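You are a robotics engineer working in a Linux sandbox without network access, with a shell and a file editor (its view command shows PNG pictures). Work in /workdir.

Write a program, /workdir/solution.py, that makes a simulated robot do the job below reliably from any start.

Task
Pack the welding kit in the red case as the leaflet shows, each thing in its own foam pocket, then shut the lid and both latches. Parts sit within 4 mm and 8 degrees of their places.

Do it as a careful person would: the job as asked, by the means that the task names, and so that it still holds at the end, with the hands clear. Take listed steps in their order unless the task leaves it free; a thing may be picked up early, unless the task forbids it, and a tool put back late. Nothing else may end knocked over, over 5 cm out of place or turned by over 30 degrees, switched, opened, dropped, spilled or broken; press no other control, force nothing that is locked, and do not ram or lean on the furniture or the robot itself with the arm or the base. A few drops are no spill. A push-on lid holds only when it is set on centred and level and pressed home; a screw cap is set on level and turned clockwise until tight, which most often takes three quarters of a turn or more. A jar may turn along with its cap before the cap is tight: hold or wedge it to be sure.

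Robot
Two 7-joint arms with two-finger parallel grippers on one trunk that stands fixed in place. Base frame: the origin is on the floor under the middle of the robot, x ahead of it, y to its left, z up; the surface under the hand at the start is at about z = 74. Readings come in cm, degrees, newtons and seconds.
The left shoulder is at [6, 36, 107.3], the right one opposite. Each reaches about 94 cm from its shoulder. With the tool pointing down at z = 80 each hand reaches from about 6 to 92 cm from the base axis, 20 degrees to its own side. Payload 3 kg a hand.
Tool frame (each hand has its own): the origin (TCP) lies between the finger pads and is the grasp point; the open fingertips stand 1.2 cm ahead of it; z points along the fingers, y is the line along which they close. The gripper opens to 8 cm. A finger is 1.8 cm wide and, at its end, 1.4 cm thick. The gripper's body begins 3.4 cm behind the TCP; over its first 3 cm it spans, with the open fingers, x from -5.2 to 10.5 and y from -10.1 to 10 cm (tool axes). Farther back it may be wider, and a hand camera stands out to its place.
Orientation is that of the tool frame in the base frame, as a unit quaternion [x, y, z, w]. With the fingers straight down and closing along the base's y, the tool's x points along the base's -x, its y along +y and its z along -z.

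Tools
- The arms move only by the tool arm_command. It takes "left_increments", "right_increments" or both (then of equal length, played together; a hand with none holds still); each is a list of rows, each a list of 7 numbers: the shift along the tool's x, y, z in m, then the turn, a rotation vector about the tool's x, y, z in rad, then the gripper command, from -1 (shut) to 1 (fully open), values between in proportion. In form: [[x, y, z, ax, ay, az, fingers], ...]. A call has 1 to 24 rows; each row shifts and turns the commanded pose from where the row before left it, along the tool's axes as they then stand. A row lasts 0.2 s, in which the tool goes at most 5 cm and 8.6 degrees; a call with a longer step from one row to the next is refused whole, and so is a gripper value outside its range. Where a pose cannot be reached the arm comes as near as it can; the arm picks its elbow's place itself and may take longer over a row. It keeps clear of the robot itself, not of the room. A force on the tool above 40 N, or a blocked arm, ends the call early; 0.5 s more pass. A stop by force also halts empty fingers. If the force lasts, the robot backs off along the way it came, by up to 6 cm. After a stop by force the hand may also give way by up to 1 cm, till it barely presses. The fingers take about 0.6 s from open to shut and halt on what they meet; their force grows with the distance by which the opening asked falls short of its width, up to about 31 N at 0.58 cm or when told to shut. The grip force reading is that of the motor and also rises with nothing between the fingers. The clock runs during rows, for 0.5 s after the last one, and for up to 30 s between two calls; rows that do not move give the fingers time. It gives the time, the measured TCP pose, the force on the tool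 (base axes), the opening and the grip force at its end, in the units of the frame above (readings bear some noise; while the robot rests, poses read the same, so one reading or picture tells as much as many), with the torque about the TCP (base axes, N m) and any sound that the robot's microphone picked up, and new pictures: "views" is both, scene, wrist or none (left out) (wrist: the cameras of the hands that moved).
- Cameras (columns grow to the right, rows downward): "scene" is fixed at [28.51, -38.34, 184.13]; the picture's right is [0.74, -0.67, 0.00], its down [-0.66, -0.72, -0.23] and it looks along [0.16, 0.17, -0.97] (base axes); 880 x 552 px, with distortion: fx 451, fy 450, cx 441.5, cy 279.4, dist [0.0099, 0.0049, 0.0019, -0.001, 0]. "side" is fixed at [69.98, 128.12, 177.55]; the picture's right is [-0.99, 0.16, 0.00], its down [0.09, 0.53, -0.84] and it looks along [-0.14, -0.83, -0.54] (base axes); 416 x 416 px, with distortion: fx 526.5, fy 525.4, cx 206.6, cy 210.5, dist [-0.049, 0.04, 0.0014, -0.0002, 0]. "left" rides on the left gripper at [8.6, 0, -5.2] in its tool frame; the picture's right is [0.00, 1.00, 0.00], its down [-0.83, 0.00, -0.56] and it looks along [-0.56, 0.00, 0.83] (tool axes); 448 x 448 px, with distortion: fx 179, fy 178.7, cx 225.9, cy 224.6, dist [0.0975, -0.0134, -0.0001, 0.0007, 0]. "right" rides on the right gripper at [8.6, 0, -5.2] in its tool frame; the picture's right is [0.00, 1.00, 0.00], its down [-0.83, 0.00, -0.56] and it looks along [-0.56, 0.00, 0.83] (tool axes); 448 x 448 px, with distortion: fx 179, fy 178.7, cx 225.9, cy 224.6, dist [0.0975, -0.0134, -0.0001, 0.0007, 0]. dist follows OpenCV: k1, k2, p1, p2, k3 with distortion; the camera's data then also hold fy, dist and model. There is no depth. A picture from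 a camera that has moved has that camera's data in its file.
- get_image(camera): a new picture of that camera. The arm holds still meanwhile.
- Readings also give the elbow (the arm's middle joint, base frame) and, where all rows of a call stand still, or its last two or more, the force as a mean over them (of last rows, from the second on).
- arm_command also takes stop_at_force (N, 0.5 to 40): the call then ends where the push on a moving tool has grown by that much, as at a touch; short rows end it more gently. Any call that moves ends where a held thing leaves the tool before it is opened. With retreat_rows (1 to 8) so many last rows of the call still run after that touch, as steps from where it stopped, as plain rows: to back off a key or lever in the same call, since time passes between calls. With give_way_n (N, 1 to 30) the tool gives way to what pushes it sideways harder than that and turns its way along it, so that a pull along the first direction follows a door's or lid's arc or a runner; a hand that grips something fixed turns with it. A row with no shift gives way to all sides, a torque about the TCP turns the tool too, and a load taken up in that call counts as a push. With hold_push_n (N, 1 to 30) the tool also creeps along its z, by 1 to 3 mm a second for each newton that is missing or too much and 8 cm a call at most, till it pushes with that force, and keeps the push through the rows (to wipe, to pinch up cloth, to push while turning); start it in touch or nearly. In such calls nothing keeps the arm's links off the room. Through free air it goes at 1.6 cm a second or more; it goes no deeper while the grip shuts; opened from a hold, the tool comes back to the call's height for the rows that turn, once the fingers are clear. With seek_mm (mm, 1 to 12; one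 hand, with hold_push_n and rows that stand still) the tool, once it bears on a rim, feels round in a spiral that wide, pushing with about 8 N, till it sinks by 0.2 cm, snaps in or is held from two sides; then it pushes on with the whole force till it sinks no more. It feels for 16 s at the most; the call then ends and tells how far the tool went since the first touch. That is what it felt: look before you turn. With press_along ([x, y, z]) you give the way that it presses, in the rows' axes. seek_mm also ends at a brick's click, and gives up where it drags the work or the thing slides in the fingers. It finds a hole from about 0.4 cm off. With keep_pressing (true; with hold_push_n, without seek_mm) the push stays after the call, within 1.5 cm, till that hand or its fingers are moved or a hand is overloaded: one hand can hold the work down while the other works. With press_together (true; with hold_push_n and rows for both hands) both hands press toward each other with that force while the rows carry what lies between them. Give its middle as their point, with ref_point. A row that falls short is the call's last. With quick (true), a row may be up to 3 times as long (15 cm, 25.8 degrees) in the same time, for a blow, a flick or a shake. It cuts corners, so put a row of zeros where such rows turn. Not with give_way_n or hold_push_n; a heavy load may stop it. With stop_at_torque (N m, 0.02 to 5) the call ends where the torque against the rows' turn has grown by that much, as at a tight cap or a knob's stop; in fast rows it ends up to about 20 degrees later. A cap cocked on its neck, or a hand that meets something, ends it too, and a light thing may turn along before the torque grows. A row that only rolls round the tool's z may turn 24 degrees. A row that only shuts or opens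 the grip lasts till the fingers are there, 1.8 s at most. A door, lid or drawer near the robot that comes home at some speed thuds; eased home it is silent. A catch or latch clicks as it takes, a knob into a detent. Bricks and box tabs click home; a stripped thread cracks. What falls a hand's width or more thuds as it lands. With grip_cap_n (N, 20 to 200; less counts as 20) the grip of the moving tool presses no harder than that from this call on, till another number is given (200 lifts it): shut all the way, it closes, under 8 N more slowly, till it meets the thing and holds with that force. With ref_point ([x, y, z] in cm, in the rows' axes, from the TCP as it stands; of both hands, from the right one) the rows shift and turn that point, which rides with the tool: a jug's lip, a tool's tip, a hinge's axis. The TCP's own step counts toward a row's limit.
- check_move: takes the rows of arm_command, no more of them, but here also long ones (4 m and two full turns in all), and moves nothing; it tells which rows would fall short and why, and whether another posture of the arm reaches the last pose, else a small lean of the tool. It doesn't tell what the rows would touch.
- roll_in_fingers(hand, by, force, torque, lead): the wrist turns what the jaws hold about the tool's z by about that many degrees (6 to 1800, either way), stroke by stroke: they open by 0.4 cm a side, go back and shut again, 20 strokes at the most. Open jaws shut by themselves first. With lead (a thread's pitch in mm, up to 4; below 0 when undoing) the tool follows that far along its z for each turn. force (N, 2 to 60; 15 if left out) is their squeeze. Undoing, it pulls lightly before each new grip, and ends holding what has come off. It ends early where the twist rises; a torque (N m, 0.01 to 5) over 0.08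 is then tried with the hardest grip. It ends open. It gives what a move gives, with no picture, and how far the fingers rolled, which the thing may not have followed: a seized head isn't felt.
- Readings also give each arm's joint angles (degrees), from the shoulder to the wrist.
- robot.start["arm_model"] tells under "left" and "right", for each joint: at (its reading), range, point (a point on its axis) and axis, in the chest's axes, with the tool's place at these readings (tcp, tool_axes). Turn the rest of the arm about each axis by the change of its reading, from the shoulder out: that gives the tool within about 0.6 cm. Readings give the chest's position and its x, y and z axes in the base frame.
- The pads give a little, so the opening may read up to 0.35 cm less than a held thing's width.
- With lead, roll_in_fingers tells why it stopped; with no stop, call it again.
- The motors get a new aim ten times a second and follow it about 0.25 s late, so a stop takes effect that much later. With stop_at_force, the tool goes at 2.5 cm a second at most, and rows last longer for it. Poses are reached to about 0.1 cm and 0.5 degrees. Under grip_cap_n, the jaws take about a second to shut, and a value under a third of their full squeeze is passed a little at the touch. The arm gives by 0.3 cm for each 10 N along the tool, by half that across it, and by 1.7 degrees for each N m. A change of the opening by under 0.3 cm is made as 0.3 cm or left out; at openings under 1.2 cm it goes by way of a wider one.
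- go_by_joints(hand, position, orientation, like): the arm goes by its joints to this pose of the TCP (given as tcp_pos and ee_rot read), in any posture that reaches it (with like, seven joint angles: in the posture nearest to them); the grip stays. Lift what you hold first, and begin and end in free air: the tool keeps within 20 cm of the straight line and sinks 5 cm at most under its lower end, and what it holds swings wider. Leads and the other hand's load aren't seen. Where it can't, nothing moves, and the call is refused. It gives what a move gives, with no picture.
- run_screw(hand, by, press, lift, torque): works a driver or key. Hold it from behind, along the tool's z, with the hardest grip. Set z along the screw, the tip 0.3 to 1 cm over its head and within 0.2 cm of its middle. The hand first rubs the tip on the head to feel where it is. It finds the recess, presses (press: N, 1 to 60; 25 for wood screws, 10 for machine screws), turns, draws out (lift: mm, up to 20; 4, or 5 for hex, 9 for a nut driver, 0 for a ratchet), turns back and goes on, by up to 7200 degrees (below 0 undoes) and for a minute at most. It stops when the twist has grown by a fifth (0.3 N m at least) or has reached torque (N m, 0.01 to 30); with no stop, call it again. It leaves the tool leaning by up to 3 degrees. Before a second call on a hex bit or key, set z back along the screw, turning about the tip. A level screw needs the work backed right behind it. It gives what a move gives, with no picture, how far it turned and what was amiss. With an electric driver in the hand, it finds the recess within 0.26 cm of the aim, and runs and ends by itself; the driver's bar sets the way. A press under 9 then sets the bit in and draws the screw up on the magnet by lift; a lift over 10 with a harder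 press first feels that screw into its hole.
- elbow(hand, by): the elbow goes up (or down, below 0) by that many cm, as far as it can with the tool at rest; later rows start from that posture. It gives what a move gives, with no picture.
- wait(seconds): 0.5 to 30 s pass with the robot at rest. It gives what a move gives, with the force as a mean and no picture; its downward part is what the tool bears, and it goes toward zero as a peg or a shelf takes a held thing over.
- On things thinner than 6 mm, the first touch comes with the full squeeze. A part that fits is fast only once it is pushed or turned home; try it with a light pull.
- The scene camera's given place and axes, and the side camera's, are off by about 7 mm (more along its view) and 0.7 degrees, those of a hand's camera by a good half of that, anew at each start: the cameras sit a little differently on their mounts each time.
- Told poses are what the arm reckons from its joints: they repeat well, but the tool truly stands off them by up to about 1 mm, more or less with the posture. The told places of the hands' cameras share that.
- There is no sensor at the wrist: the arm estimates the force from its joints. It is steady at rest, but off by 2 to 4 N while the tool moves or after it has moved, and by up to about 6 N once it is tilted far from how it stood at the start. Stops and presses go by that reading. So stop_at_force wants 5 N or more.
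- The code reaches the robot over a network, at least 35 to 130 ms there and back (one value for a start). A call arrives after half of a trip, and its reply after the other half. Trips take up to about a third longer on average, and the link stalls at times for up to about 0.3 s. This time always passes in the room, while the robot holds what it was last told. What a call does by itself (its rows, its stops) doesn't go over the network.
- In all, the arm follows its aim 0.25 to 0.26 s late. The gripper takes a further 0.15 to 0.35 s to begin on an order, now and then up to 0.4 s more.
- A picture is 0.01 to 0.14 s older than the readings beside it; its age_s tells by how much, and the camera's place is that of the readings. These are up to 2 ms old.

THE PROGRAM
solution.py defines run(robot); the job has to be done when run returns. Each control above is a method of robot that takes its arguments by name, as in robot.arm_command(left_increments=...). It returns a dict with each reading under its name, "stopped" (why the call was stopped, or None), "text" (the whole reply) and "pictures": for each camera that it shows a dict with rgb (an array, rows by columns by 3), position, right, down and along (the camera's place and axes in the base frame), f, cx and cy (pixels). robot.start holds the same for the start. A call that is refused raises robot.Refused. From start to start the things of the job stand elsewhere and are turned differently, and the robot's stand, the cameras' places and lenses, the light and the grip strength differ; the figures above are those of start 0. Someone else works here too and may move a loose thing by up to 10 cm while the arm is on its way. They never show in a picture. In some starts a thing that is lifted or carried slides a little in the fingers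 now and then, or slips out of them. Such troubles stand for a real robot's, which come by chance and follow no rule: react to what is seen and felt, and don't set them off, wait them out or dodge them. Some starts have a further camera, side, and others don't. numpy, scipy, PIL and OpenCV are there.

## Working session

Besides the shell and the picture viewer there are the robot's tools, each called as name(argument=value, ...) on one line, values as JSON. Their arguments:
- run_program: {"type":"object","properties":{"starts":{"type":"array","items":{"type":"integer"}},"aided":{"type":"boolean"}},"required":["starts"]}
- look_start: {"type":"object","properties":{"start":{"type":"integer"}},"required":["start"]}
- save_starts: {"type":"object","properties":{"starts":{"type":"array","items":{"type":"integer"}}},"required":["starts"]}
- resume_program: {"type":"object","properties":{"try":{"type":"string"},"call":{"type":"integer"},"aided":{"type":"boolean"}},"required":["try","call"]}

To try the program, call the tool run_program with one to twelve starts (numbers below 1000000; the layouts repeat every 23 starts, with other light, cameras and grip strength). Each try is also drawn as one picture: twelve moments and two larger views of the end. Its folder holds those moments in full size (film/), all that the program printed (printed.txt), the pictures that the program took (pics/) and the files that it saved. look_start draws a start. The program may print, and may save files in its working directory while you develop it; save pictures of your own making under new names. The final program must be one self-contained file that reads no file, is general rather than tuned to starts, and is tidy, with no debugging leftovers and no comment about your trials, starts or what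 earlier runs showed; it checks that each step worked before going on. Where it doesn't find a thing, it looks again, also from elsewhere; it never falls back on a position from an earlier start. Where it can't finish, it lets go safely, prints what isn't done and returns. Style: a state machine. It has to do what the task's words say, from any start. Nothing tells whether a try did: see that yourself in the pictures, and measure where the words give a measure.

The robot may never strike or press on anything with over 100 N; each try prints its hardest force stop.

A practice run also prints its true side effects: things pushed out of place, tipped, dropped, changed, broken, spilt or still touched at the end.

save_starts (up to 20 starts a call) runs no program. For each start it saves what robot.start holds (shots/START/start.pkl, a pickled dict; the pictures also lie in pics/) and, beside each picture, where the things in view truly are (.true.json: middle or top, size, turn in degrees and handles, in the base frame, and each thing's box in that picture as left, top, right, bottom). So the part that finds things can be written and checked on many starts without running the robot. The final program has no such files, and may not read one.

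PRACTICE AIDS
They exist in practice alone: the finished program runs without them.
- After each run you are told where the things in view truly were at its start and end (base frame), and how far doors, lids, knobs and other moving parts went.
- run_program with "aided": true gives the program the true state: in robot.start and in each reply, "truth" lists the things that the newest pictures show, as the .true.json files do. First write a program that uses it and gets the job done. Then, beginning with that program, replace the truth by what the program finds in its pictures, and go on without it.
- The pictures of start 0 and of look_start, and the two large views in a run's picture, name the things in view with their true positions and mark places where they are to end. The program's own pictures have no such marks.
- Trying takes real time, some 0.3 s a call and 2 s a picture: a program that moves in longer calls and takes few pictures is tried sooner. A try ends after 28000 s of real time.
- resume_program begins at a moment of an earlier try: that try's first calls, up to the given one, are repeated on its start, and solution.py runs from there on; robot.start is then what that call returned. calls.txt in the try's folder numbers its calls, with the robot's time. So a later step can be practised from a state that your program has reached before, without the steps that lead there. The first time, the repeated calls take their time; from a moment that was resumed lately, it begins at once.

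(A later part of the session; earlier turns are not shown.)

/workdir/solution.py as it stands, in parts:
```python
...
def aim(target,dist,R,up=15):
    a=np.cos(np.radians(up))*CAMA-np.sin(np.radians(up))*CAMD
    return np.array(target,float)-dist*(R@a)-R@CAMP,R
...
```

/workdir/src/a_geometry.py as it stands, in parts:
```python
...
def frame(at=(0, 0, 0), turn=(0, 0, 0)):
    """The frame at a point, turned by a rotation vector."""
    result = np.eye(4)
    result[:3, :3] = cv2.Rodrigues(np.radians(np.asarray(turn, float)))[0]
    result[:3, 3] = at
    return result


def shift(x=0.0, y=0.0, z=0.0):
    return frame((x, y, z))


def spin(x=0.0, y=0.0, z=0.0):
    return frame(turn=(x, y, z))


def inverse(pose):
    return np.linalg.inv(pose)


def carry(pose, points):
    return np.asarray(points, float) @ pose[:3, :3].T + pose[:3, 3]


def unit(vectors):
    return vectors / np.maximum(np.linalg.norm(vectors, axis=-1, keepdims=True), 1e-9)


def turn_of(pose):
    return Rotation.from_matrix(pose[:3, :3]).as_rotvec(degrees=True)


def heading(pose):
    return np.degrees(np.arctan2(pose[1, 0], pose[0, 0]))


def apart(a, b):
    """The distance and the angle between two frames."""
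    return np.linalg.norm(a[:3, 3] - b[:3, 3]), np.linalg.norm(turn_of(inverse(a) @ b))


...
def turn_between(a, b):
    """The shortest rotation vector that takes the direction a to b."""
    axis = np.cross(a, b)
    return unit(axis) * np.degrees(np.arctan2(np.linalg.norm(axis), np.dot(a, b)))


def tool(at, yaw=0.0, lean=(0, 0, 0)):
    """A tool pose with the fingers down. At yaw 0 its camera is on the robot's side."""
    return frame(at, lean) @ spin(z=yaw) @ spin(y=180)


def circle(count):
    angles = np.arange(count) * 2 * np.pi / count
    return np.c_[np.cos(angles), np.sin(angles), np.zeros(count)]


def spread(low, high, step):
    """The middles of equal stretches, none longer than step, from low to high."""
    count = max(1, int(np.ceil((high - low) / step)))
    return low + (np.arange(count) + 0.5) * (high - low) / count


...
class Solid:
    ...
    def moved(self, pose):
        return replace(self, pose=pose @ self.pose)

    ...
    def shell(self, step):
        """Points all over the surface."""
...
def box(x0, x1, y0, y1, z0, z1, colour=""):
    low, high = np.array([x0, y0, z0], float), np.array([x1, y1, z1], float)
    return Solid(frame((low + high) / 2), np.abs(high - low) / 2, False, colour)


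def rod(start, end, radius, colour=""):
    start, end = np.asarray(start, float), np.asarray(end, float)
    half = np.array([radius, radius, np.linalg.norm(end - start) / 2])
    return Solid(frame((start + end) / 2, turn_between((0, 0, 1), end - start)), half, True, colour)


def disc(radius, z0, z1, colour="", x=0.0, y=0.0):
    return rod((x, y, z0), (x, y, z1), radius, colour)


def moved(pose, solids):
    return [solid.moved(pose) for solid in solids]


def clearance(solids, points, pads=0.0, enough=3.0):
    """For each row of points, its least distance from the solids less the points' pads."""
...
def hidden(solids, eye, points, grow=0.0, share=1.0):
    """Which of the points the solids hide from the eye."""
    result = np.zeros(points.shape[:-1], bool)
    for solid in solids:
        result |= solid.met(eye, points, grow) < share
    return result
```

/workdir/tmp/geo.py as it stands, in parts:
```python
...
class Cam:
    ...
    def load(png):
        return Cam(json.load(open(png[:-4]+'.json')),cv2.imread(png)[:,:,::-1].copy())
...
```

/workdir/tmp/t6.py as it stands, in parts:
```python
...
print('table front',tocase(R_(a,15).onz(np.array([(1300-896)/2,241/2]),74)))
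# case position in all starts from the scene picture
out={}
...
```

View /workdir/tmp/m.png

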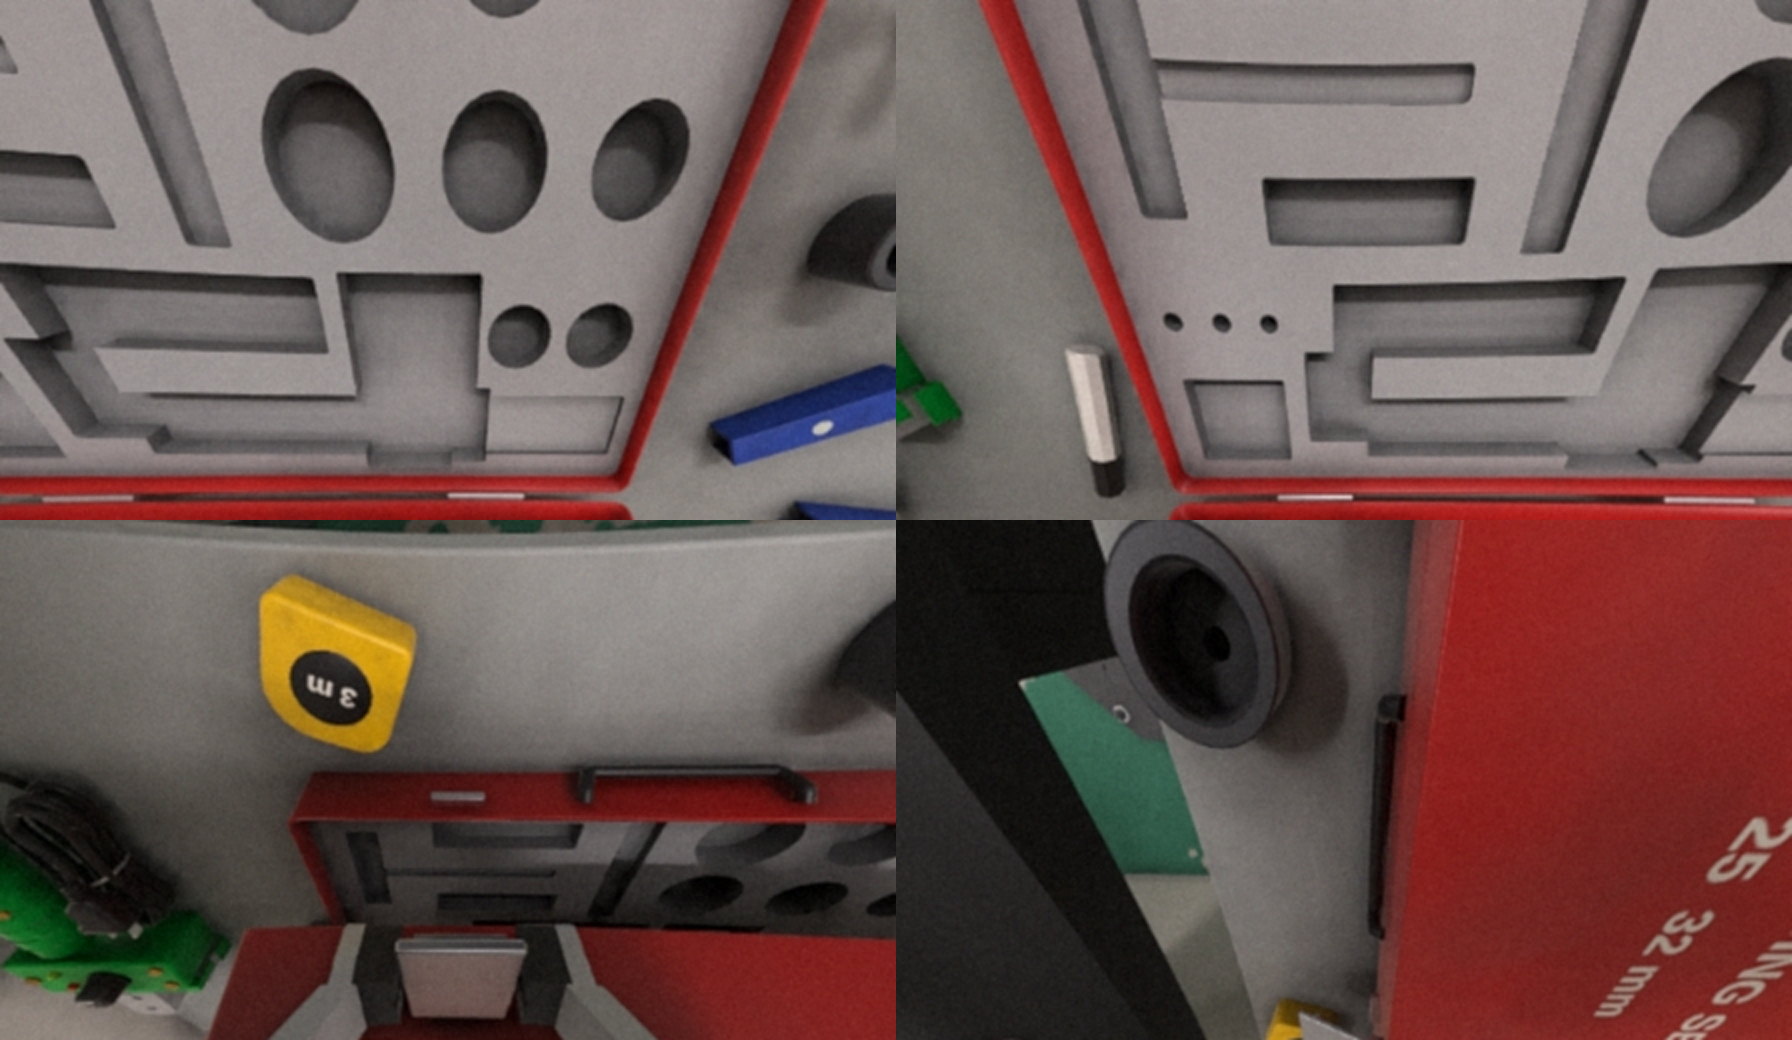

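```bash
cd /workdir; cat > src/b_models.py <<'E'

# ---------------------------------------------------------------------------- the hand

FINGERTIP = 1.2
FULL_OPENING = 8.0
CAMERA_AT = np.array([8.6, 0.0, -5.2])
CAMERA_SLANT = 34.0
PALM = [box(-2.1, 2.1, -10.1, 10.1, -6, -3.4), box(-3.1, 3.1, -10.1, 10.1, -10, -6),
        box(-5.2, -2, -1.5, 1.5, -8, -3.9)]
CAMERA_BODY = [box(7, 10.5, -1.8, 1.8, -7.5, -3.7), box(3, 7, -1, 1, -9, -6.5)]
WRIST = [disc(4.6, -27, -10), box(-3, 3, -9, 9, -14.5, -10)]


def fingers(opening):
    sections = ((0.9, 1.4, -0.6, FINGERTIP), (1.0, 2.1, -2.0, -0.6), (1.05, 2.7, -3.4, -2.0))
    return [box(-width, width, side * opening / 2, side * (opening / 2 + thickness), back, front)
            for side in (-1, 1) for width, thickness, back, front in sections]


def cloud(*groups):
    """Points on groups of (solids, spacing, pad), and the room that each point asks for."""
    shells = [(solid.shell(step), pad) for solids, step, pad in groups for solid in solids]
    return (np.vstack([points for points, _ in shells]),
            np.concatenate([np.full(len(points), pad) for points, pad in shells]))


# ---------------------------------------------------------------------------- the case and the bench

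BENCH_HEIGHT = 74.0
FOAM_HEIGHT = 2.18
RIM = 1.0
HINGE = (12.0, 0.0, RIM)
LID_OPEN = 105.0
LID_LOW = 30.0
LATCHES = (-11.0, 11.0)


def walls(z0, z1):
    return [box(-11.7, -11.3, -19.2, 19.2, z0, z1), box(11.3, 11.7, -19.2, 19.2, z0, z1),
            box(-11.7, 11.7, -19.2, -18.8, z0, z1), box(-11.7, 11.7, 18.8, 19.2, z0, z1)]


FOAM = box(-11.3, 11.3, -18.8, 18.8, -FOAM_HEIGHT, 0)
TRAY = walls(-FOAM_HEIGHT, RIM) + [box(-13.2, -11.7, -5.2, 5.2, -1.2, 0.2)]
LID = walls(RIM, 4.8) + [box(-11.7, 11.7, -19.2, 19.2, 4.4, 4.8)]
FLAPS = [box(-17.3, -11.7, y - 1.5, y + 1.5, 2.2, 3.4) for y in LATCHES]

BENCH = box(-21.6, 47.6, -45.7, 150, -6, -FOAM_HEIGHT)
STAND = [box(26.2, 47.6, -25.5, 25.5, 16.2, 18), box(26.2, 47.6, -25.5, -23.7, -FOAM_HEIGHT, 18),
         box(26.2, 47.6, 23.7, 25.5, -FOAM_HEIGHT, 18)]
LEAFLET = box(0, 8, -22.5, 21, 0, 31).moved(shift(26.4, 0, 18.2) @ spin(y=31))
FURNITURE = STAND + [LEAFLET, box(-60, 50, -56, -45.7, -20, 100), box(47.6, 58, -50, 150, -20, 100),
                     box(8, 47.6, 45, 100, -FOAM_HEIGHT, 10), box(30, 47.6, 50, 100, 0, 40)]


def lid_frame(angle):
    """How the lid is moved from shut when it stands open by an angle."""
    return frame(HINGE, (0, angle, 0)) @ inverse(frame(HINGE))


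def polygon_edges(corners, step=0.3):
    """Points along a clockwise polygon: their places, tangents and outward ways."""
    corners = np.c_[corners, np.zeros(len(corners))]
    points, along = [], []
    for a, b in zip(corners, np.roll(corners, -1, 0)):
        length = np.linalg.norm(b - a)
        if length > 0.8:
            points.append(a + spread(0.15, length - 0.15, step)[:, None] * unit(b - a))
            along.append(points[-1] * 0 + unit(b - a))
    return np.vstack(points), np.vstack(along), np.cross((0, 0, 1), np.vstack(along))


def oblong_edges(x0, x1, y0, y1):
    return polygon_edges([(x1, y1), (x1, y0), (x0, y0), (x0, y1)])


def circle_edges(x, y, radius, z=0.0):
    ring = circle(max(12, int(radius * 20)))
    return ring * radius + (x, y, z), np.cross((0, 0, 1), ring), ring


def joined(edge_sets):
    return tuple(np.vstack(column) for column in zip(*edge_sets))


ROUND_POCKETS = [(2.98, 16.055, 1.5), (2.98, 12.25, 1.5), (-3.23, 15.845, 1.638), (-3.23, 10.54, 1.94),
                 (-3.225, 4.433, 2.343), (-8.632, 15.84, 1.638), (-8.632, 10.535, 1.94), (-8.627, 4.433, 2.343),
                 (2.185, -12.785, .39), (2.185, -14.988, .39), (2.185, -17.19, .39)]
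POCKET_EDGES = [circle_edges(*pocket) for pocket in ROUND_POCKETS] + [
    oblong_edges(-10.71, -.54, -1.85, -.08), oblong_edges(-3.085, -.96, -12.335, -4.21),
    oblong_edges(-9.88, -7.755, -12.335, -4.21), oblong_edges(5.01, 10.18, -17.58, -12.4),
    polygon_edges([(-1.74, -15.39), (-1.74, -17.16), (-9.09, -17.16), (-9.09, -15.39), (-5.88, -15.39),
                   (-5.88, -4.87), (-4.99, -4.87), (-4.99, -15.39)]),
    polygon_edges([(9.9, 18.22), (9.9, 11.07), (10.41, 11.07), (10.41, 8.95), (10.81, 8.95), (10.81, 3.9),
                   (9.92, 3.9), (9.92, -7.86), (8.86, -7.86), (8.86, -11.26), (3.51, -11.26), (3.51, -9.76),
                   (.46, -9.76), (.46, 2.91), (3.81, 2.91), (3.81, -7.78), (6.05, -7.78), (6.05, 3.9),
                   (.19, 3.9), (.19, 10.33), (5.56, 10.33), (5.56, 11.07), (6.07, 11.07), (6.07, 18.22)])]

E
cat > src/c_vision.py <<'E'

# ---------------------------------------------------------------------------- pictures

DARKER = np.array([1, 1, 1]) / 3
REDDER = np.array([-1, 0.5, 0.5])


class View:
    """A picture, balanced so that the grey of the bench is about 1, with its camera."""

    def __init__(self, picture, arm=None, cover=()):
        axes = np.array([picture["right"], picture["down"], picture["along"]], float).T
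        self.told = frame(picture["position"], Rotation.from_matrix(axes).as_rotvec(degrees=True))
        self.focal = np.array([picture["f"], picture.get("fy", picture["f"])], float)
        self.centre = np.array([picture["cx"], picture["cy"]], float)
        self.lens = picture.get("dist", [0] * 5)
        self.arm, self.cover = arm, list(cover)
        image = np.asarray(picture["rgb"], np.float32)
        pixels = image[:image.shape[0] * 3 // 5:4, ::4].reshape(-1, 3)
        plain = pixels[(np.ptp(pixels, axis=1) < 0.3 * pixels.max(1)) & (pixels.max(1) > 50)]
        self.image = cv2.GaussianBlur(image / np.median(plain if len(plain) > 50 else pixels + 1, 0), (0, 0), 0.6)

    @property
    def pose(self):
        return self.told @ self.arm.mount if self.arm else self.told

    @property
    def eye(self):
        return self.pose[:3, 3]

    def project(self, points, pose=None):
        pose = self.pose if pose is None else pose
        local = (points - pose[:3, 3]) @ pose[:3, :3]
        x, y = np.moveaxis(np.clip(local[..., :2] / np.maximum(local[..., 2:], 1e-3), -1.6, 1.6), -1, 0)
        k1, k2, p1, p2, k3 = self.lens
        r = x * x + y * y
        gain = 1 + r * (k1 + r * (k2 + r * k3))
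        bent = [x * gain + 2 * p1 * x * y + p2 * (r + 2 * x * x), y * gain + 2 * p2 * x * y + p1 * (r + 2 * y * y)]
        return np.stack(bent, -1) * self.focal + self.centre

    def sample(self, pixels):
        pixels = pixels.astype(np.float32)
        return cv2.remap(self.image, pixels[..., 0], pixels[..., 1], cv2.INTER_CUBIC, None, cv2.BORDER_REPLICATE)

    def sees(self, points, solids=(), grow=0.15):
        pixels = self.project(points)
        inside = ((pixels > 5) & (pixels < np.array(self.image.shape[1::-1]) - 6)).all(-1)
        inside &= (points - self.eye) @ self.pose[:3, 2] > 2
        inside[inside] = ~(hidden(self.cover, self.eye, points[inside], 0.3)
                           | hidden(solids, self.eye, points[inside], grow))
        return inside

    def edges(self, points, along, out, contrast, reach):
        """Looks across each model edge, up to reach pixels, for the strongest step of colour.

        The step's strength is contrast times the colour outside less the colour inside.
        Gives where it lies, the way across the edge and its strength (0 if there is none).
        """
        pixels = self.project(points)
        tangent = unit(self.project(points + 0.01 * along) - pixels)
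        across = tangent[:, ::-1] * (1, -1)
        across *= np.sign(((self.project(points + 0.01 * out) - pixels) * across).sum(1, keepdims=True) + 1e-12)
        offsets = np.arange(-round(reach * 4) - 4, round(reach * 4) + 5) / 4
        lines = pixels[:, None] + offsets[:, None] * across[:, None]
        colours = sum(self.sample(lines + side * tangent[:, None]) for side in (-1, 0, 1)) / 3
        steps = ((colours[:, 6:] - colours[:, :-6]) * np.reshape(contrast, (-1, 1, 3))).sum(-1)
        best, rows = steps[:, 1:-1].argmax(1) + 1, np.arange(len(points))
        before, peak, after = (steps[rows, best + k] for k in (-1, 0, 1))
        found = (peak >= before) & (peak >= after) & (peak > 0.025)
        offset = offsets[best + 3] + np.where(found, (after - before) / (8 * (2 * peak - before - after) + 1e-9), 0)
        return pixels + offset[:, None] * across, across, peak * found


def adjust(misses, start, doubt, scale):
    """The values near zero, within their doubt, that make the misses (pixels) small; outliers count little."""
    values, doubt = np.array(start, float), np.asarray(doubt, float)
    for _ in range(3):
        miss = misses(values)
        slopes = np.stack([(misses(values + step) - miss) / 1e-3 for step in np.eye(len(values)) * 1e-3], 1)
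        weighted = slopes.T / (1 + (miss / scale) ** 2) ** 2 / 0.25
        values -= np.linalg.solve(weighted @ slopes + np.diag(doubt ** -2), weighted @ miss + values / doubt ** 2)
    return values


def plane_points(pose, xs, ys, z):
    return carry(pose, np.stack([*np.meshgrid(xs, ys), np.full((len(ys), len(xs)), z)], -1))


def redness(colours):
    red, green, blue = np.moveaxis(colours, -1, 0)
    return np.clip(((red - np.maximum(green, blue)) / (red + 0.1) - 0.25) * 5, 0, 1) * (green < 1.4 * blue + 0.05)


def spot_case(view):
    """The case's frame, roughly, from its red rim; and how well that matches, up to 1."""
    cell = 0.3
    xs, ys = np.arange(0, 100, cell), np.arange(-80, 50, cell)
    points = plane_points(np.eye(4), xs, ys, BENCH_HEIGHT + FOAM_HEIGHT + RIM)
    red = (redness(view.sample(view.project(points))) * view.sees(points)).astype(np.float32)
    span = np.arange(-90, 91) * cell
    best = (-np.inf, None)
    for yaw in np.arange(-45, 46, 1.5):
        local = np.abs(plane_points(spin(z=-yaw), span, span, 0))
        inset = np.minimum(11.5 - local[..., 0], 19 - local[..., 1])
        rim, within = np.abs(inset) < 0.3, (inset > 1.2) & (inset < 3)
        match = cv2.filter2D(red, -1, (rim / rim.sum() - within / within.sum()).astype(np.float32),
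                             borderType=cv2.BORDER_CONSTANT)
        row, column = np.unravel_index(match.argmax(), match.shape)
        if match.max() > best[0]:
            best = match.max(), frame((xs[column], ys[row], BENCH_HEIGHT + FOAM_HEIGHT), (0, 0, yaw))
    return best[1], best[0]


def fit_foam(views, case, edges, solids, reaches, arm=None):
    """Fits the case's frame, and the mount of the arm's camera if one is given, to the pockets' edges.

    Gives the frame and the share of the edges in view that agree with it.
    """
    points, along, out = edges
    base = frame((*case[:2, 3], BENCH_HEIGHT + FOAM_HEIGHT), (0, 0, heading(case)))
    doubt = [1, 1, 0.01, 0.03, 0.03, 2] + ([0.2] * 3 + [0.3] * 3 if arm else [])
    values = np.r_[np.zeros(6), np.r_[arm.mount[:3, 3], turn_of(arm.mount)] if arm else []]
    for reach in reaches:
        case, matches = base @ frame(values[:3], values[3:6]), []
        for view in views:
            seen = np.flatnonzero(view.sees(carry(case, points), solids))
            if len(seen):
                matches.append((view, points[seen], *view.edges(
                    carry(case, points[seen]), along[seen] @ case[:3, :3].T, out[seen] @ case[:3, :3].T,
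                    DARKER, reach)))
        if not matches:
            return base, 0.0

        def misses(v):
            pose = base @ frame(v[:3], v[3:6])
            return np.concatenate([
                np.where(strength > 0, ((view.project(carry(pose, model), view.told @ frame(v[6:9], v[9:]) if arm
                                                      else None) - found) * across).sum(1), 99)
                for view, model, found, across, strength in matches])

        values = adjust(misses, values, doubt, max(0.6, reach / 2))
        if arm:
            arm.mount = frame(values[6:9], values[9:])
    return base @ frame(values[:3], values[3:6]), np.mean(np.abs(misses(values)) < 0.6)

E
cat > src/d_arm.py <<'E'

# ---------------------------------------------------------------------------- the arms

class Setback(Exception):
    """A step did not work out as planned."""


@dataclass
class Load:
    """A part in the fingers, with its frame in the tool's."""
    part: object
    pose: np.ndarray

    @property
    def solids(self):
        return moved(self.pose, self.part.kind.solids)


class Arm:
    """One arm: its readings, its kinematics with the elbow up, and its moves."""

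    BODY = cloud((PALM + CAMERA_BODY, 1.6, 0.5), (WRIST, 2.5, 1.0))
    JOINT_MARGINS = np.array([10, 8, 0, 7, 20, 0, 10])
    WRIST_BEND = 14.0

    def __init__(self, robot, side):
        self.robot, self.side = robot, side
        model = robot.start["arm_model"][side]
        chest = frame(robot.start["chest position"])
        chest[:3, :3] = np.transpose(robot.start["chest axes"])
        self.rest_angles = np.array(model["at"], float)
        self.limits = np.array(model["range"], float) + np.outer(self.JOINT_MARGINS, (1, -1))
        self.limits[5, 0] = self.WRIST_BEND
        self.pivots = carry(chest, model["point"])
        self.axes = unit(np.array(model["axis"]) @ chest[:3, :3].T)
        self.shoulder, self.sense = self.pivots[0], np.sign(self.axes[0, 2])
        self.mount = np.eye(4)
        self.load = None
        self.read(robot.start)
        self.rest_pose = self.aim = self.pose
        self.opening = min(self.width, FULL_OPENING)

    def read(self, reply):
        self.reply = reply
        self.pose = frame(reply[self.side + "_tcp_pos"],
                          Rotation.from_quat(reply[self.side + "_ee_rot"]).as_rotvec(degrees=True))
        self.width = reply[self.side + "_width"]
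        self.force = np.array(reply[self.side + "_contact_force"], float)
        self.angles = np.array(reply[self.side + "_joint angles"], float)

    # Kinematics

    def chain(self, angles):
        """The joints' points and axes and the tool's pose, for each row of joint angles."""
        motion = np.tile(np.eye(4), (len(angles), 1, 1))
        pivots, axes = [], []
        for pivot, axis, change in zip(self.pivots, self.axes, np.radians(angles - self.rest_angles).T):
            pivots.append(motion[:, :3, :3] @ pivot + motion[:, :3, 3])
            axes.append(motion[:, :3, :3] @ axis)
            step = np.tile(np.eye(4), (len(angles), 1, 1))
            step[:, :3, :3] = Rotation.from_rotvec(change[:, None] * axis).as_matrix()
            step[:, :3, 3] = pivot - step[:, :3, :3] @ pivot
            motion = motion @ step
        return np.stack(pivots, 1), np.stack(axes, 1), motion @ self.rest_pose

    def bearing(self, pose):
        return np.degrees(np.arctan2(pose[1, 3] - self.shoulder[1], pose[0, 3] - self.shoulder[0]))

    def split(self, pose):
        """A tool pose as place, yaw and lean, with the yaw inside the last joint's range."""
        lean = turn_between((0, 0, -1), pose[:3, 2])
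        middle = self.bearing(pose) - self.sense * self.limits[6].mean()
        yaw = middle + (heading(frame(turn=-lean) @ pose) - middle) % 360 - 180
        return np.r_[pose[:3, 3], yaw, lean]

    def between(self, start, goal, step, turn):
        """Poses from start (left out) to goal, at most step and turn apart."""
        a, b = self.split(start), self.split(goal)
        angle = abs(b[3] - a[3]) + np.linalg.norm(b[4:] - a[4:])
        count = max(1, int(np.ceil(max(np.linalg.norm(b[:3] - a[:3]) / step, angle / turn) - 1e-6)))
        return [tool(v[:3], v[3], v[4:]) for v in np.linspace(a, b, count + 1)[1:]]

    def postures(self, poses):
        """The joints' points for each pose, and whether the arm reaches it well inside its ranges."""
        angles = np.array([[self.sense * self.bearing(pose), 0, 0, 125, 0, 55,
                            self.sense * (self.bearing(pose) - self.split(pose)[3])] for pose in poses])
        poses, free = np.array(poses), [0, 1, 3, 4, 5, 6]
        for _ in range(12):
            pivots, axes, reached = self.chain(angles)
            twist = Rotation.from_matrix(poses[:, :3, :3] @ reached[:, :3, :3].transpose(0, 2, 1)).as_rotvec()
            miss = np.c_[(poses - reached)[:, :3, 3] / 30, twist]
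            slopes = np.concatenate([np.cross(axes, reached[:, None, :3, 3] - pivots) / 30, axes], 2)[:, free]
            change = np.linalg.solve(slopes @ slopes.transpose(0, 2, 1) + 1e-3 * np.eye(6), slopes @ miss[..., None])
            angles[:, free] += np.degrees(np.clip(change[..., 0], -0.5, 0.5))
        inside = ((angles >= self.limits[:, 0]) & (angles <= self.limits[:, 1])).all(1)
        return pivots, inside & (np.abs(miss).max(1) < 0.004)

    def room(self, poses, solids, opening=None, load=None, enough=3.0):
        """How much room the arm has to spare at each pose; below zero if it touches or cannot reach."""
        pivots, reachable = self.postures(poses)
        spare = np.full(len(poses), -9.0)
        if reachable.any():
            poses, pivots = np.array(poses)[reachable], pivots[reachable]
            small = [(fingers(self.opening if opening is None else opening), 0.7, 0.0)]
            parts = [self.BODY, cloud(*small, *([(load.solids, 1.0, 0.3)] if load else []))]
            room = [clearance(solids, points @ poses[:, :3, :3].transpose(0, 2, 1) + poses[:, None, :3, 3],
                              pads, enough) for points, pads in parts]
            elbow, wrist = pivots[:, 3], pivots[:, 5]
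            links = np.stack([wrist + (elbow - wrist) * share for share in (0, 0.15, 0.3, 0.5, 0.75, 1)]
                             + [(wrist + pivots[:, 6] - 9.2 * poses[:, :3, 2]) / 2, pivots[:, 2]], 1)
            room.append(clearance(solids, links, np.array([7.5, 9, 9, 8.5, 8, 9, 6, 8]), enough))
            spare[reachable] = np.min(room, 0)
        return spare

    def solids(self, pose=None):
        """The arm as an obstacle, where it is or with its tool at a pose."""
        pivots = (self.chain(self.angles[None]) if pose is None else self.postures([pose]))[0][0]
        pose = self.pose if pose is None else pose
        shoulder, elbow, wrist = pivots[[0, 3, 5]]
        forearm = unit(wrist - elbow) * 7
        return (moved(pose, PALM + CAMERA_BODY + WRIST + fingers(self.width))
                + [rod(shoulder - (0, 0, 35), shoulder + (0, 0, 8), 10), rod(shoulder, pivots[2], 9),
                   rod(elbow - forearm, wrist + forearm, 9.5), rod(wrist, carry(pose, (0, 0, -20.7)), 7)])

    # Moves

    def command(self, rows, **options):
        self.read(self.robot.arm_command(**{self.side + "_increments": rows}, **options))
        return self.reply["stopped"]

    def row(self, step=np.eye(4)):
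        return [*map(float, step[:3, 3] / 100), *map(float, np.radians(turn_of(step))),
                float(np.clip(2 * self.opening / FULL_OPENING - 1, -1, 1))]

    def travel(self, goals, step=4.0, turn=8.0, **options):
        """Goes through the poses. Gives why it was stopped, if it was."""
        poses = [self.aim]
        for goal in goals:
            poses += self.between(poses[-1], goal, step, turn)
        rows = [self.row(inverse(a) @ b) for a, b in zip(poses, poses[1:])]
        for first in range(0, len(rows), 24):
            if self.command(rows[first:first + 24], **options):
                self.aim = self.pose
                return self.reply["stopped"]
        self.aim = poses[-1]
        return None

    def move(self, *goals, **options):
        """Goes through the poses in free air."""
        stopped = self.travel(goals, **options)
        distance, angle = apart(self.pose, self.aim)
        if stopped or distance > 1.5 or angle > 5:
            self.aim = self.pose
            raise Setback(f"the {self.side} arm did not get through ({stopped or 'out of reach'})")

    def grip(self, opening, squeeze=None):
        self.opening = float(np.clip(opening, 0, FULL_OPENING))
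        self.command([self.row()] * 4, **({"grip_cap_n": squeeze} if squeeze else {}))

    def look(self):
        self.read(self.robot.get_image(camera=self.side))
        return View(self.reply["pictures"][self.side], self, moved(self.pose, PALM + fingers(self.width)))

E
cat > dev/j1.py <<'E'

class Job:
    def __init__(self, robot):
        self.robot = robot
        self.arms = [Arm(robot, "right"), Arm(robot, "left")]
        self.case = self.bench = None
        self.lid = LID_OPEN

    def other(self, arm):
        return self.arms[arm is self.arms[0]]

    def scenery(self, lid=None):
        lid = lid_frame(self.lid if lid is None else lid)
        return moved(self.bench, [BENCH] + FURNITURE) + moved(self.case, [FOAM] + TRAY + moved(lid, LID + FLAPS))

    def obstacles(self, arm):
        return self.scenery() + self.other(arm).solids() + [box(-22,47,-45,60,-2,4).moved(self.bench)]

    def parking(self, arm):
        return tool(arm.shoulder + (32, 0, 20))

    def route(self, arm, goal):
        start, solids = arm.aim, self.obstacles(arm)
        a, b = arm.split(start), arm.split(goal)
        lane = self.case[0, 3] - 6
        options = [[b]]
        for height in (max(a[2], b[2]), max(a[2], b[2]) + 8, 112, 125):
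            up, down = (np.r_[v[:2], max(height, v[2]), v[3:]] for v in (a, b))
            near, far = (np.r_[min(v[0], lane), v[1:]] for v in (up, down))
            options += [[up, down, b], [up, b], [down, b], [up, near, far, down, b], [up, np.r_[up[:3], b[3:]], down, b],
                        [up, np.r_[down[:3], a[3:]], down, b]]
        need = min(1.0, *(arm.room([start, goal], solids, load=arm.load) - 0.1))
        for option in options:
            stops = [tool(v[:3], v[3], v[4:]) for v in option]
            poses = [pose for p, q in zip([start] + stops, stops) for pose in arm.between(p, q, 2.5, 10)]
            if arm.room(poses, solids, load=arm.load).min() >= need:
                return stops
        raise Setback("no way")

    def go(self, arm, goal):
        arm.move(*self.route(arm, goal))

    def viewpoint(self, arms, target, distance, yaws=range(-180, 180, 30), slant=0):
        best = []
        for arm in arms:
            poses, costs = [], []
            now = arm.split(arm.aim)
            for yaw, tilt, up, far in itertools.product(yaws, (0, 15, -15), (0, 15, 30), (1, 1.3)):
                pose = tool((0, 0, 0), yaw) @ spin(y=tilt)
                way = (pose @ spin(y=up - CAMERA_SLANT))[:3, 2]
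                pose[:3, 3] = target - way * distance * far - pose[:3, :3] @ CAMERA_AT
                poses.append(pose)
                costs.append(abs(CAMERA_SLANT - up - tilt - slant) + abs(tilt) * 0.4 + (far - 1) * 60 + up * 0.1
                             + abs(arm.split(pose)[3] - now[3]) * 0.06 + abs(yaw) * 0.03)
            solids = self.obstacles(arm)
            room = arm.room(poses, solids)
            for pose, cost, spare in zip(poses, costs, room):
                if spare > 1.5 and not hidden(self.scenery(), carry(pose, CAMERA_AT), target[None] + (0, 0, 1)).any():
                    best.append((cost + np.linalg.norm(target - arm.shoulder) * 0.3, arm, pose))
        if not best:
            raise Setback("no view")
        return min(best, key=lambda option: option[0])[1:]

    def use(self, arm):
        other = self.other(arm)
        if not getattr(other,'busy',False) and apart(other.aim, self.parking(other))[0] > 1:
            self.go(other, self.parking(other))

    def look_at(self, arms, target, distance, **k):
        for a in self.arms:
            if a not in arms: self.use(self.other(a))
        arm, pose = self.viewpoint(arms, target, distance, **k)
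        self.use(arm)
        self.go(arm, pose)
        v = arm.look(); keep(v, target=target, lid=self.lid)
        print('look',arm.side,arm.split(pose).round(0),arm.angles,np.round(apart(arm.pose,arm.aim),2))
        return v

LOG=[]
def keep(v,**k):
    LOG.append(dict(side=v.arm.side,pic={a:b for a,b in v.arm.reply['pictures'][v.arm.side].items()},tool=v.arm.pose,width=v.arm.width,truth=v.arm.reply.get('truth'),**k))

def run(robot):
    import pickle,time
    job = Job(robot); right,left=job.arms
    try:
        for arm in job.arms:
            arm.move(shift(z=max(0,122-arm.aim[2,3]))@arm.aim, job.parking(arm))
        right.move(tool((40,-18,120))@spin(y=10))
        v=right.look(); keep(v,target=None,lid=105)
        job.case,score=spot_case(v); print('spot',job.case[:3,3],heading(job.case),score)
        edges=joined(POCKET_EDGES)
        job.case,score=fit_foam([v],job.case,edges,[],(5,4,3,2,1.5)); print('fit',job.case[:3,3],heading(job.case),score)
        job.bench=job.case.copy()
        for arm,y in ((right,-4),(left,6)):
            views=[]
            for dist,yaws,slant,x in ((32,[0],10,-2),(22,[90,60],10,-3),(20,[-90,-60],10,-3),(16,[0,30,-30],30,-3),(16,[0,30,-30],0,-3),(17,[90,60],34,-3),(17,[-90,-60],34,-3)):
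                try: views.append(job.look_at([arm],carry(job.case,(x,y,0)),dist,yaws=yaws,slant=slant))
                except Setback as e: print('skip',e); continue
                t=time.process_time()
                job.case,score=fit_foam(views,job.case,edges,[],(8,6,5,4,3,2,1.5),arm)
                print(job.case[:3,3].round(3),round(heading(job.case),2),round(score,2),arm.mount[:3,3].round(3),turn_of(arm.mount).round(2),round(time.process_time()-t,1))
        for arm,spots in ((left,[(-14,44),(0,42),(14,38),(26,32),(14,26),(0,26),(-15,28),(-16,10)]),(right,[(-16,-8),(-16,-26),(-4,-33),(8,-33),(22,-33)])):
            for x,y in spots:
                try: job.look_at([arm],carry(job.case,(x,y,-2)),21)
                except Setback as e: print('skip',x,y,e)
        def flap(y,th,r=28.2,n=1.55):
            p=carry(job.case@lid_frame(th),(12-r,y,1+n))
            return tool(p,heading(job.case))@spin(y=np.interp(th,[30,90],[5,-10]))
        for holder,y,spots in ((left,11,[(22,-22),(24,-8),(22,5),(24,20)]),):
            job.use(holder)
            holder.opening=5.5
            job.go(holder,flap(y,105,35))
            print(holder.travel([flap(y,105)],stop_at_force=8))
            holder.grip(0,20); print('flap',holder.width)
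            print(holder.travel([flap(y,t) for t in np.arange(100,29,-5)],step=1,stop_at_force=15),holder.force)
            job.lid=30; holder.busy=True
            for x,yy in spots:
                try: job.look_at([job.other(holder)],carry(job.case,(x,yy,-2)),20)
                except Setback as e: print('skip',x,yy,e)
            job.use(holder)
            print(holder.travel([flap(y,t) for t in np.arange(35,106,5)],step=1,stop_at_force=15),holder.force)
            holder.grip(5.5); holder.move(flap(y,105,35)); job.lid=105; holder.busy=False
            job.go(holder,job.parking(holder))
    finally:
        pickle.dump(dict(log=LOG,case=job.case,mounts={a.side:a.mount for a in job.arms}),open('log.pkl','wb'))
E
cat src/a_geometry.py src/b_models.py src/c_vision.py src/d_arm.py dev/j1.py > solution.py
python - <<'E'
import pickle,numpy as np,time
import solution as S
class R: pass
for k in range(23):
    r=R(); r.start=pickle.load(open(f'shots/{k}/start.pkl','rb'))
    v=S.View(r.start['pictures']['scene']); t=time.time(); c,s=S.spot_case(v)
    print(k,c[:3,3].round(1),S.heading(c),round(float(s),2),round(time.time()-t,1),r.start['left_tcp_pos'],r.start['right_tcp_pos'],r.start['chest position'])
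a=S.Arm(r,'right'); t=time.time(); print(a.postures([a.pose,S.tool((45,-20,112)),S.tool((31,-20,80)),S.tool((90,0,80))]),time.time()-t); print(len(a.BODY[0]))
E
```

```text
0 [87.6 -5.  76.2] 0.0 0.31 0.7 [47.94, 7.45, 100.18] [52.03, -36.73, 108.93] [-0.01, 0.01, 107.3]
1 [ 56.4 -18.8  76.2] 0.0 0.57 0.6 [54.29, 10.46, 108.0] [54.28, -42.28, 99.75] [0.01, 0.01, 107.32]
2 [ 83.7 -17.3  76.2] -3.0000000000000004 0.52 0.6 [52.66, 2.62, 102.61] [52.4, -38.39, 105.5] [0.01, -0.01, 107.31]
3 [57.  -8.6 76.2] 0.0 0.81 0.5 [65.93, 15.75, 98.25] [47.87, -21.12, 105.25] [-0.02, -0.01, 107.31]
4 [83.7 -8.9 76.2] -3.0000000000000004 0.57 0.6 [45.17, 25.17, 99.73] [49.49, -16.84, 104.48] [0.0, -0.01, 107.29]
5 [73.2 -8.9 76.2] -3.0000000000000004 0.56 0.6 [48.88, 27.65, 107.32] [45.93, -15.58, 100.43] [0.01, 0.0, 107.3]
6 [81.6 -7.4 76.2] -3.0000000000000004 0.59 0.6 [61.69, 29.13, 107.94] [53.86, -20.14, 108.84] [0.01, -0.0, 107.29]
7 [45.9 -7.1 76.2] 0.0 0.37 0.5 [62.75, 30.5, 101.82] [65.59, -12.14, 104.34] [0.0, 0.0, 107.3]
8 [ 75.  -17.   76.2] 0.0 0.47 0.5 [55.16, 14.67, 108.87] [47.6, -30.21, 106.03] [0.0, 0.01, 107.3]
9 [ 69.9 -11.9  76.2] -4.5 0.44 0.6 [61.37, 26.26, 107.64] [51.32, -17.68, 98.48] [-0.0, -0.0, 107.3]
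10 [82.8 -5.  76.2] 0.0 0.34 0.5 [61.21, 28.09, 107.97] [62.28, -20.57, 98.89] [-0.01, 0.01, 107.3]
11 [ 82.8 -18.8  76.2] -1.5000000000000002 0.64 0.6 [57.87, 12.78, 102.21] [52.22, -36.68, 101.28] [0.01, 0.0, 107.3]
12 [72.9 -7.4 76.2] -3.0000000000000004 0.48 0.5 [48.84, 21.54, 106.95] [56.17, -24.04, 99.14] [0.02, -0.02, 107.3]
13 [ 72.6 -26.3  76.2] -4.5 0.5 0.6 [61.69, -3.05, 102.83] [50.71, -42.36, 98.04] [0.02, -0.01, 107.3]
14 [ 46.8 -10.1  76.2] 0.0 0.86 0.5 [54.73, 17.27, 104.65] [61.73, -26.69, 107.03] [-0.01, 0.03, 107.29]
15 [82.8 -8.6 76.2] -3.0000000000000004 0.6 0.6 [60.11, 27.32, 108.96] [48.43, -20.16, 107.2] [-0.01, 0.01, 107.29]
16 [ 51.9 -12.5  76.2] 0.0 0.53 0.6 [67.07, 15.1, 102.4] [57.35, -34.34, 99.24] [0.01, -0.01, 107.31]
17 [46.5 -8.9 76.2] 0.0 0.56 0.6 [48.33, 4.39, 102.83] [57.67, -36.22, 104.81] [0.02, -0.0, 107.31]
18 [ 78.  -21.8  76.2] -3.0000000000000004 0.67 0.6 [51.29, 5.43, 98.7] [53.69, -44.65, 99.37] [0.0, -0.02, 107.29]
19 [ 61.5 -15.8  76.2] 0.0 0.37 0.6 [51.49, 17.47, 107.06] [63.49, -27.85, 98.62] [-0.01, 0.02, 107.29]
20 [ 66.  -34.1  76.2] -4.5 0.51 0.5 [40.83, -4.36, 107.07] [37.77, -38.89, 108.79] [0.01, -0.0, 107.3]
21 [81.  -8.9 76.2] -3.0000000000000004 0.65 0.6 [49.42, 25.38, 102.58] [48.41, -20.23, 101.82] [-0.0, -0.01, 107.31]
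22 [ 84.3 -18.5  76.2] -3.0000000000000004 0.51 0.6 [51.4, 11.07, 100.39] [52.62, -32.42, 106.15] [-0.01, 0.01, 107.3]
(array([[[  5.99      , -35.99      , 107.3       ],
        [  5.99      , -35.99      , 107.3       ],
        [ -1.09141812, -36.53141159, 138.09414378],
        [  6.91794143, -35.92228513, 139.94393419],
        [ 43.83894184, -33.07786154, 126.84999732],
        [ 43.83894184, -33.07786154, 126.84999732],
        [ 52.61      , -32.4       , 116.14      ]],

       [[  5.99      , -35.99      , 107.3       ],
        [  5.99      , -35.99      , 107.3       ],
        [ -5.89979437, -40.86681161, 136.17158462],
        [  1.07044366, -38.01380464, 139.52102233],
        [ 36.85277379, -23.32373743, 132.69980717],
        [ 36.85277379, -23.32373743, 132.69980717],
        [ 44.99      , -19.98      , 121.99      ]],

       [[  5.99      , -35.99      , 107.3       ],
        [  5.99      , -35.99      , 107.3       ],
        [  7.40979563, -35.0745313 , 138.85732874],
        [ 14.34267655, -30.63817597, 138.41403018],
        [ 23.57567088, -24.71575752, 100.6995903 ],
        [ 23.57567088, -24.71575752, 100.6995903 ],
        [ 30.98999994, -19.97999991,  89.99      ]],

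       [[  5.99      , -35.99      , 107.3       ],
        [  5.99      , -35.99      , 107.3       ],
        [ 34.96434296, -23.5709666 , 109.53023753],
        [ 35.49971879, -23.35026016, 101.30787404],
        [ 71.60003979,  -7.87564146, 101.37998447],
        [ 71.60003979,  -7.87564146, 101.37998447],
        [ 77.37147003,  -5.39818222,  89.02491309]]]), array([ True,  True, False, False])) 0.006337642669677734
658
```

run_program(starts=[12,20], aided=true)

```text
start 12: the program crashed; ended at 8 s after 4 calls; force stops 0; side effects: none; picture: runs/009_start12/film.png
truly, at the start (base frame, cm): finished welder with tied flex middle [47.9, -45.1, 76.9], turned 177.0 degrees; small cup die middle [46.1, 17.6, 75.5], turned -43.0 degrees; small nose die middle [46.6, 26.8, 75.7], turned -76.0 degrees; medium cup die middle [65.9, 2.7, 75.6], turned -102.0 degrees; medium nose die middle [29.5, 14.8, 75.8], turned -57.0 degrees; large cup die middle [28.2, -3.0, 75.7], turned -119.0 degrees; large nose die middle [29.5, 22.9, 75.9], turned -77.0 degrees; die bolt middle [39.8, 15.6, 75.6], turned -143.0 degrees; die bolt middle [51.1, 26.7, 75.6], turned -108.0 degrees; die bolt middle [29.2, 33.2, 75.6], turned 171.0 degrees; white trial coupler middle [68.3, 37.3, 75.7], turned -166.0 degrees; white trial coupler middle [54.0, 34.5, 75.7], turned 6.0 degrees; blue stand foot middle [54.6, 19.6, 75.1], turned 117.0 degrees; blue stand foot middle [63.2, 27.4, 75.1], turned -97.0 degrees; yellow tape measure middle [28.9, -25.0, 75.3], turned -111.0 degrees; pipe marker middle [55.5, -32.8, 74.7], turned -103.0 degrees
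truly, at the end (base frame, cm): finished welder with tied flex middle [47.9, -45.1, 76.9], turned 177.0 degrees; small cup die middle [46.1, 17.6, 75.5], turned -43.0 degrees; small nose die middle [46.6, 26.8, 75.7], turned -76.0 degrees; medium cup die middle [65.9, 2.7, 75.6], turned -102.0 degrees; medium nose die middle [29.5, 14.8, 75.8], turned -57.0 degrees; large cup die middle [28.2, -3.0, 75.7], turned -119.0 degrees; large nose die middle [29.5, 22.9, 75.9], turned -77.0 degrees; die bolt middle [39.8, 15.6, 75.6], turned -143.0 degrees; die bolt middle [51.1, 26.7, 75.6], turned -108.0 degrees; die bolt middle [29.2, 33.2, 75.6], turned 171.0 degrees; white trial coupler middle [68.3, 37.3, 75.7], turned -166.0 degrees; white trial coupler middle [54.0, 34.5, 75.7], turned 6.0 degrees; blue stand foot middle [54.6, 19.6, 75.1], turned 117.0 degrees; blue stand foot middle [63.2, 27.4, 75.1], turned -97.0 degrees; yellow tape measure middle [28.9, -25.0, 75.3], turned -111.0 degrees; pipe marker middle [55.5, -32.8, 74.7], turned -103.0 degrees
Traceback (most recent call last):
  File "solution.py", line 694, in run
    v=right.look(); keep(v,target=None,lid=105)
  File "solution.py", line 602, in look
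    self.read(self.robot.get_image(camera=self.side))
    ~~~~~~~~~^^^^^^^^^^^^^^^^^^^^^^^^^^^^^^^^^^^^^^^^
  File "solution.py", line 486, in read
    self.pose = frame(reply[self.side + "_tcp_pos"],
                      ~~~~~^^^^^^^^^^^^^^^^^^^^^^^^
KeyError: 'right_tcp_pos'

start 20: the program crashed; ended at 8 s after 4 calls; force stops 0; side effects: none; picture: runs/009_start20/film.png
truly, at the start (base frame, cm): finished welder with tied flex middle [37.6, -69.6, 76.9], turned 180.0 degrees; small cup die middle [39.1, -9.3, 75.5], turned 16.0 degrees; small nose die middle [39.8, 11.0, 75.7], turned 77.0 degrees; medium cup die middle [62.6, -18.2, 75.6], turned 80.0 degrees; medium nose die middle [33.3, -4.0, 75.8], turned -79.0 degrees; large cup die middle [43.0, -0.8, 75.7], turned 146.0 degrees; large nose die middle [21.5, 4.3, 75.9], turned 72.0 degrees; die bolt middle [27.2, -11.1, 75.6], turned -123.0 degrees; die bolt middle [24.3, -36.0, 75.6], turned -66.0 degrees; die bolt middle [28.2, -1.3, 75.6], turned 139.0 degrees; white trial coupler middle [22.9, -15.1, 75.7], turned -114.0 degrees; white trial coupler middle [56.0, 0.7, 75.7], turned -25.0 degrees; blue stand foot middle [67.1, -3.5, 75.1], turned -113.0 degrees; blue stand foot middle [62.5, -27.5, 75.1], turned -148.0 degrees; yellow tape measure middle [23.5, -50.1, 75.3], turned 8.0 degrees; pipe marker middle [66.5, -46.4, 74.7], turned -20.0 degrees
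truly, at the end (base frame, cm): finished welder with tied flex middle [37.6, -69.6, 76.9], turned 180.0 degrees; small cup die middle [39.1, -9.3, 75.5], turned 16.0 degrees; small nose die middle [39.8, 11.0, 75.7], turned 77.0 degrees; medium cup die middle [62.6, -18.2, 75.6], turned 80.0 degrees; medium nose die middle [33.3, -4.0, 75.8], turned -79.0 degrees; large cup die middle [43.0, -0.8, 75.7], turned 146.0 degrees; large nose die middle [21.5, 4.3, 75.9], turned 72.0 degrees; die bolt middle [27.2, -11.1, 75.6], turned -123.0 degrees; die bolt middle [24.3, -36.0, 75.6], turned -66.0 degrees; die bolt middle [28.2, -1.3, 75.6], turned 139.0 degrees; white trial coupler middle [22.9, -15.1, 75.7], turned -114.0 degrees; white trial coupler middle [56.0, 0.7, 75.7], turned -25.0 degrees; blue stand foot middle [67.1, -3.5, 75.1], turned -113.0 degrees; blue stand foot middle [62.5, -27.5, 75.1], turned -148.0 degrees; yellow tape measure middle [23.5, -50.1, 75.3], turned 8.0 degrees; pipe marker middle [66.5, -46.4, 74.7], turned -20.0 degrees
Traceback (most recent call last):
  File "solution.py", line 694, in run
    v=right.look(); keep(v,target=None,lid=105)
  File "solution.py", line 602, in look
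    self.read(self.robot.get_image(camera=self.side))
    ~~~~~~~~~^^^^^^^^^^^^^^^^^^^^^^^^^^^^^^^^^^^^^^^^
  File "solution.py", line 486, in read
    self.pose = frame(reply[self.side + "_tcp_pos"],
                      ~~~~~^^^^^^^^^^^^^^^^^^^^^^^^
KeyError: 'right_tcp_pos'
```

```bash
cd /workdir; python - <<'E'
import re
p='src/d_arm.py'; s=open(p).read()
s=s.replace("        self.read(self.robot.get_image(camera=self.side))\n","        self.command([self.row()], views=\"wrist\")\n")
open(p,'w').write(s)
E
cat src/a_geometry.py src/b_models.py src/c_vision.py src/d_arm.py dev/j1.py > solution.py
```

```text
(no output)
```

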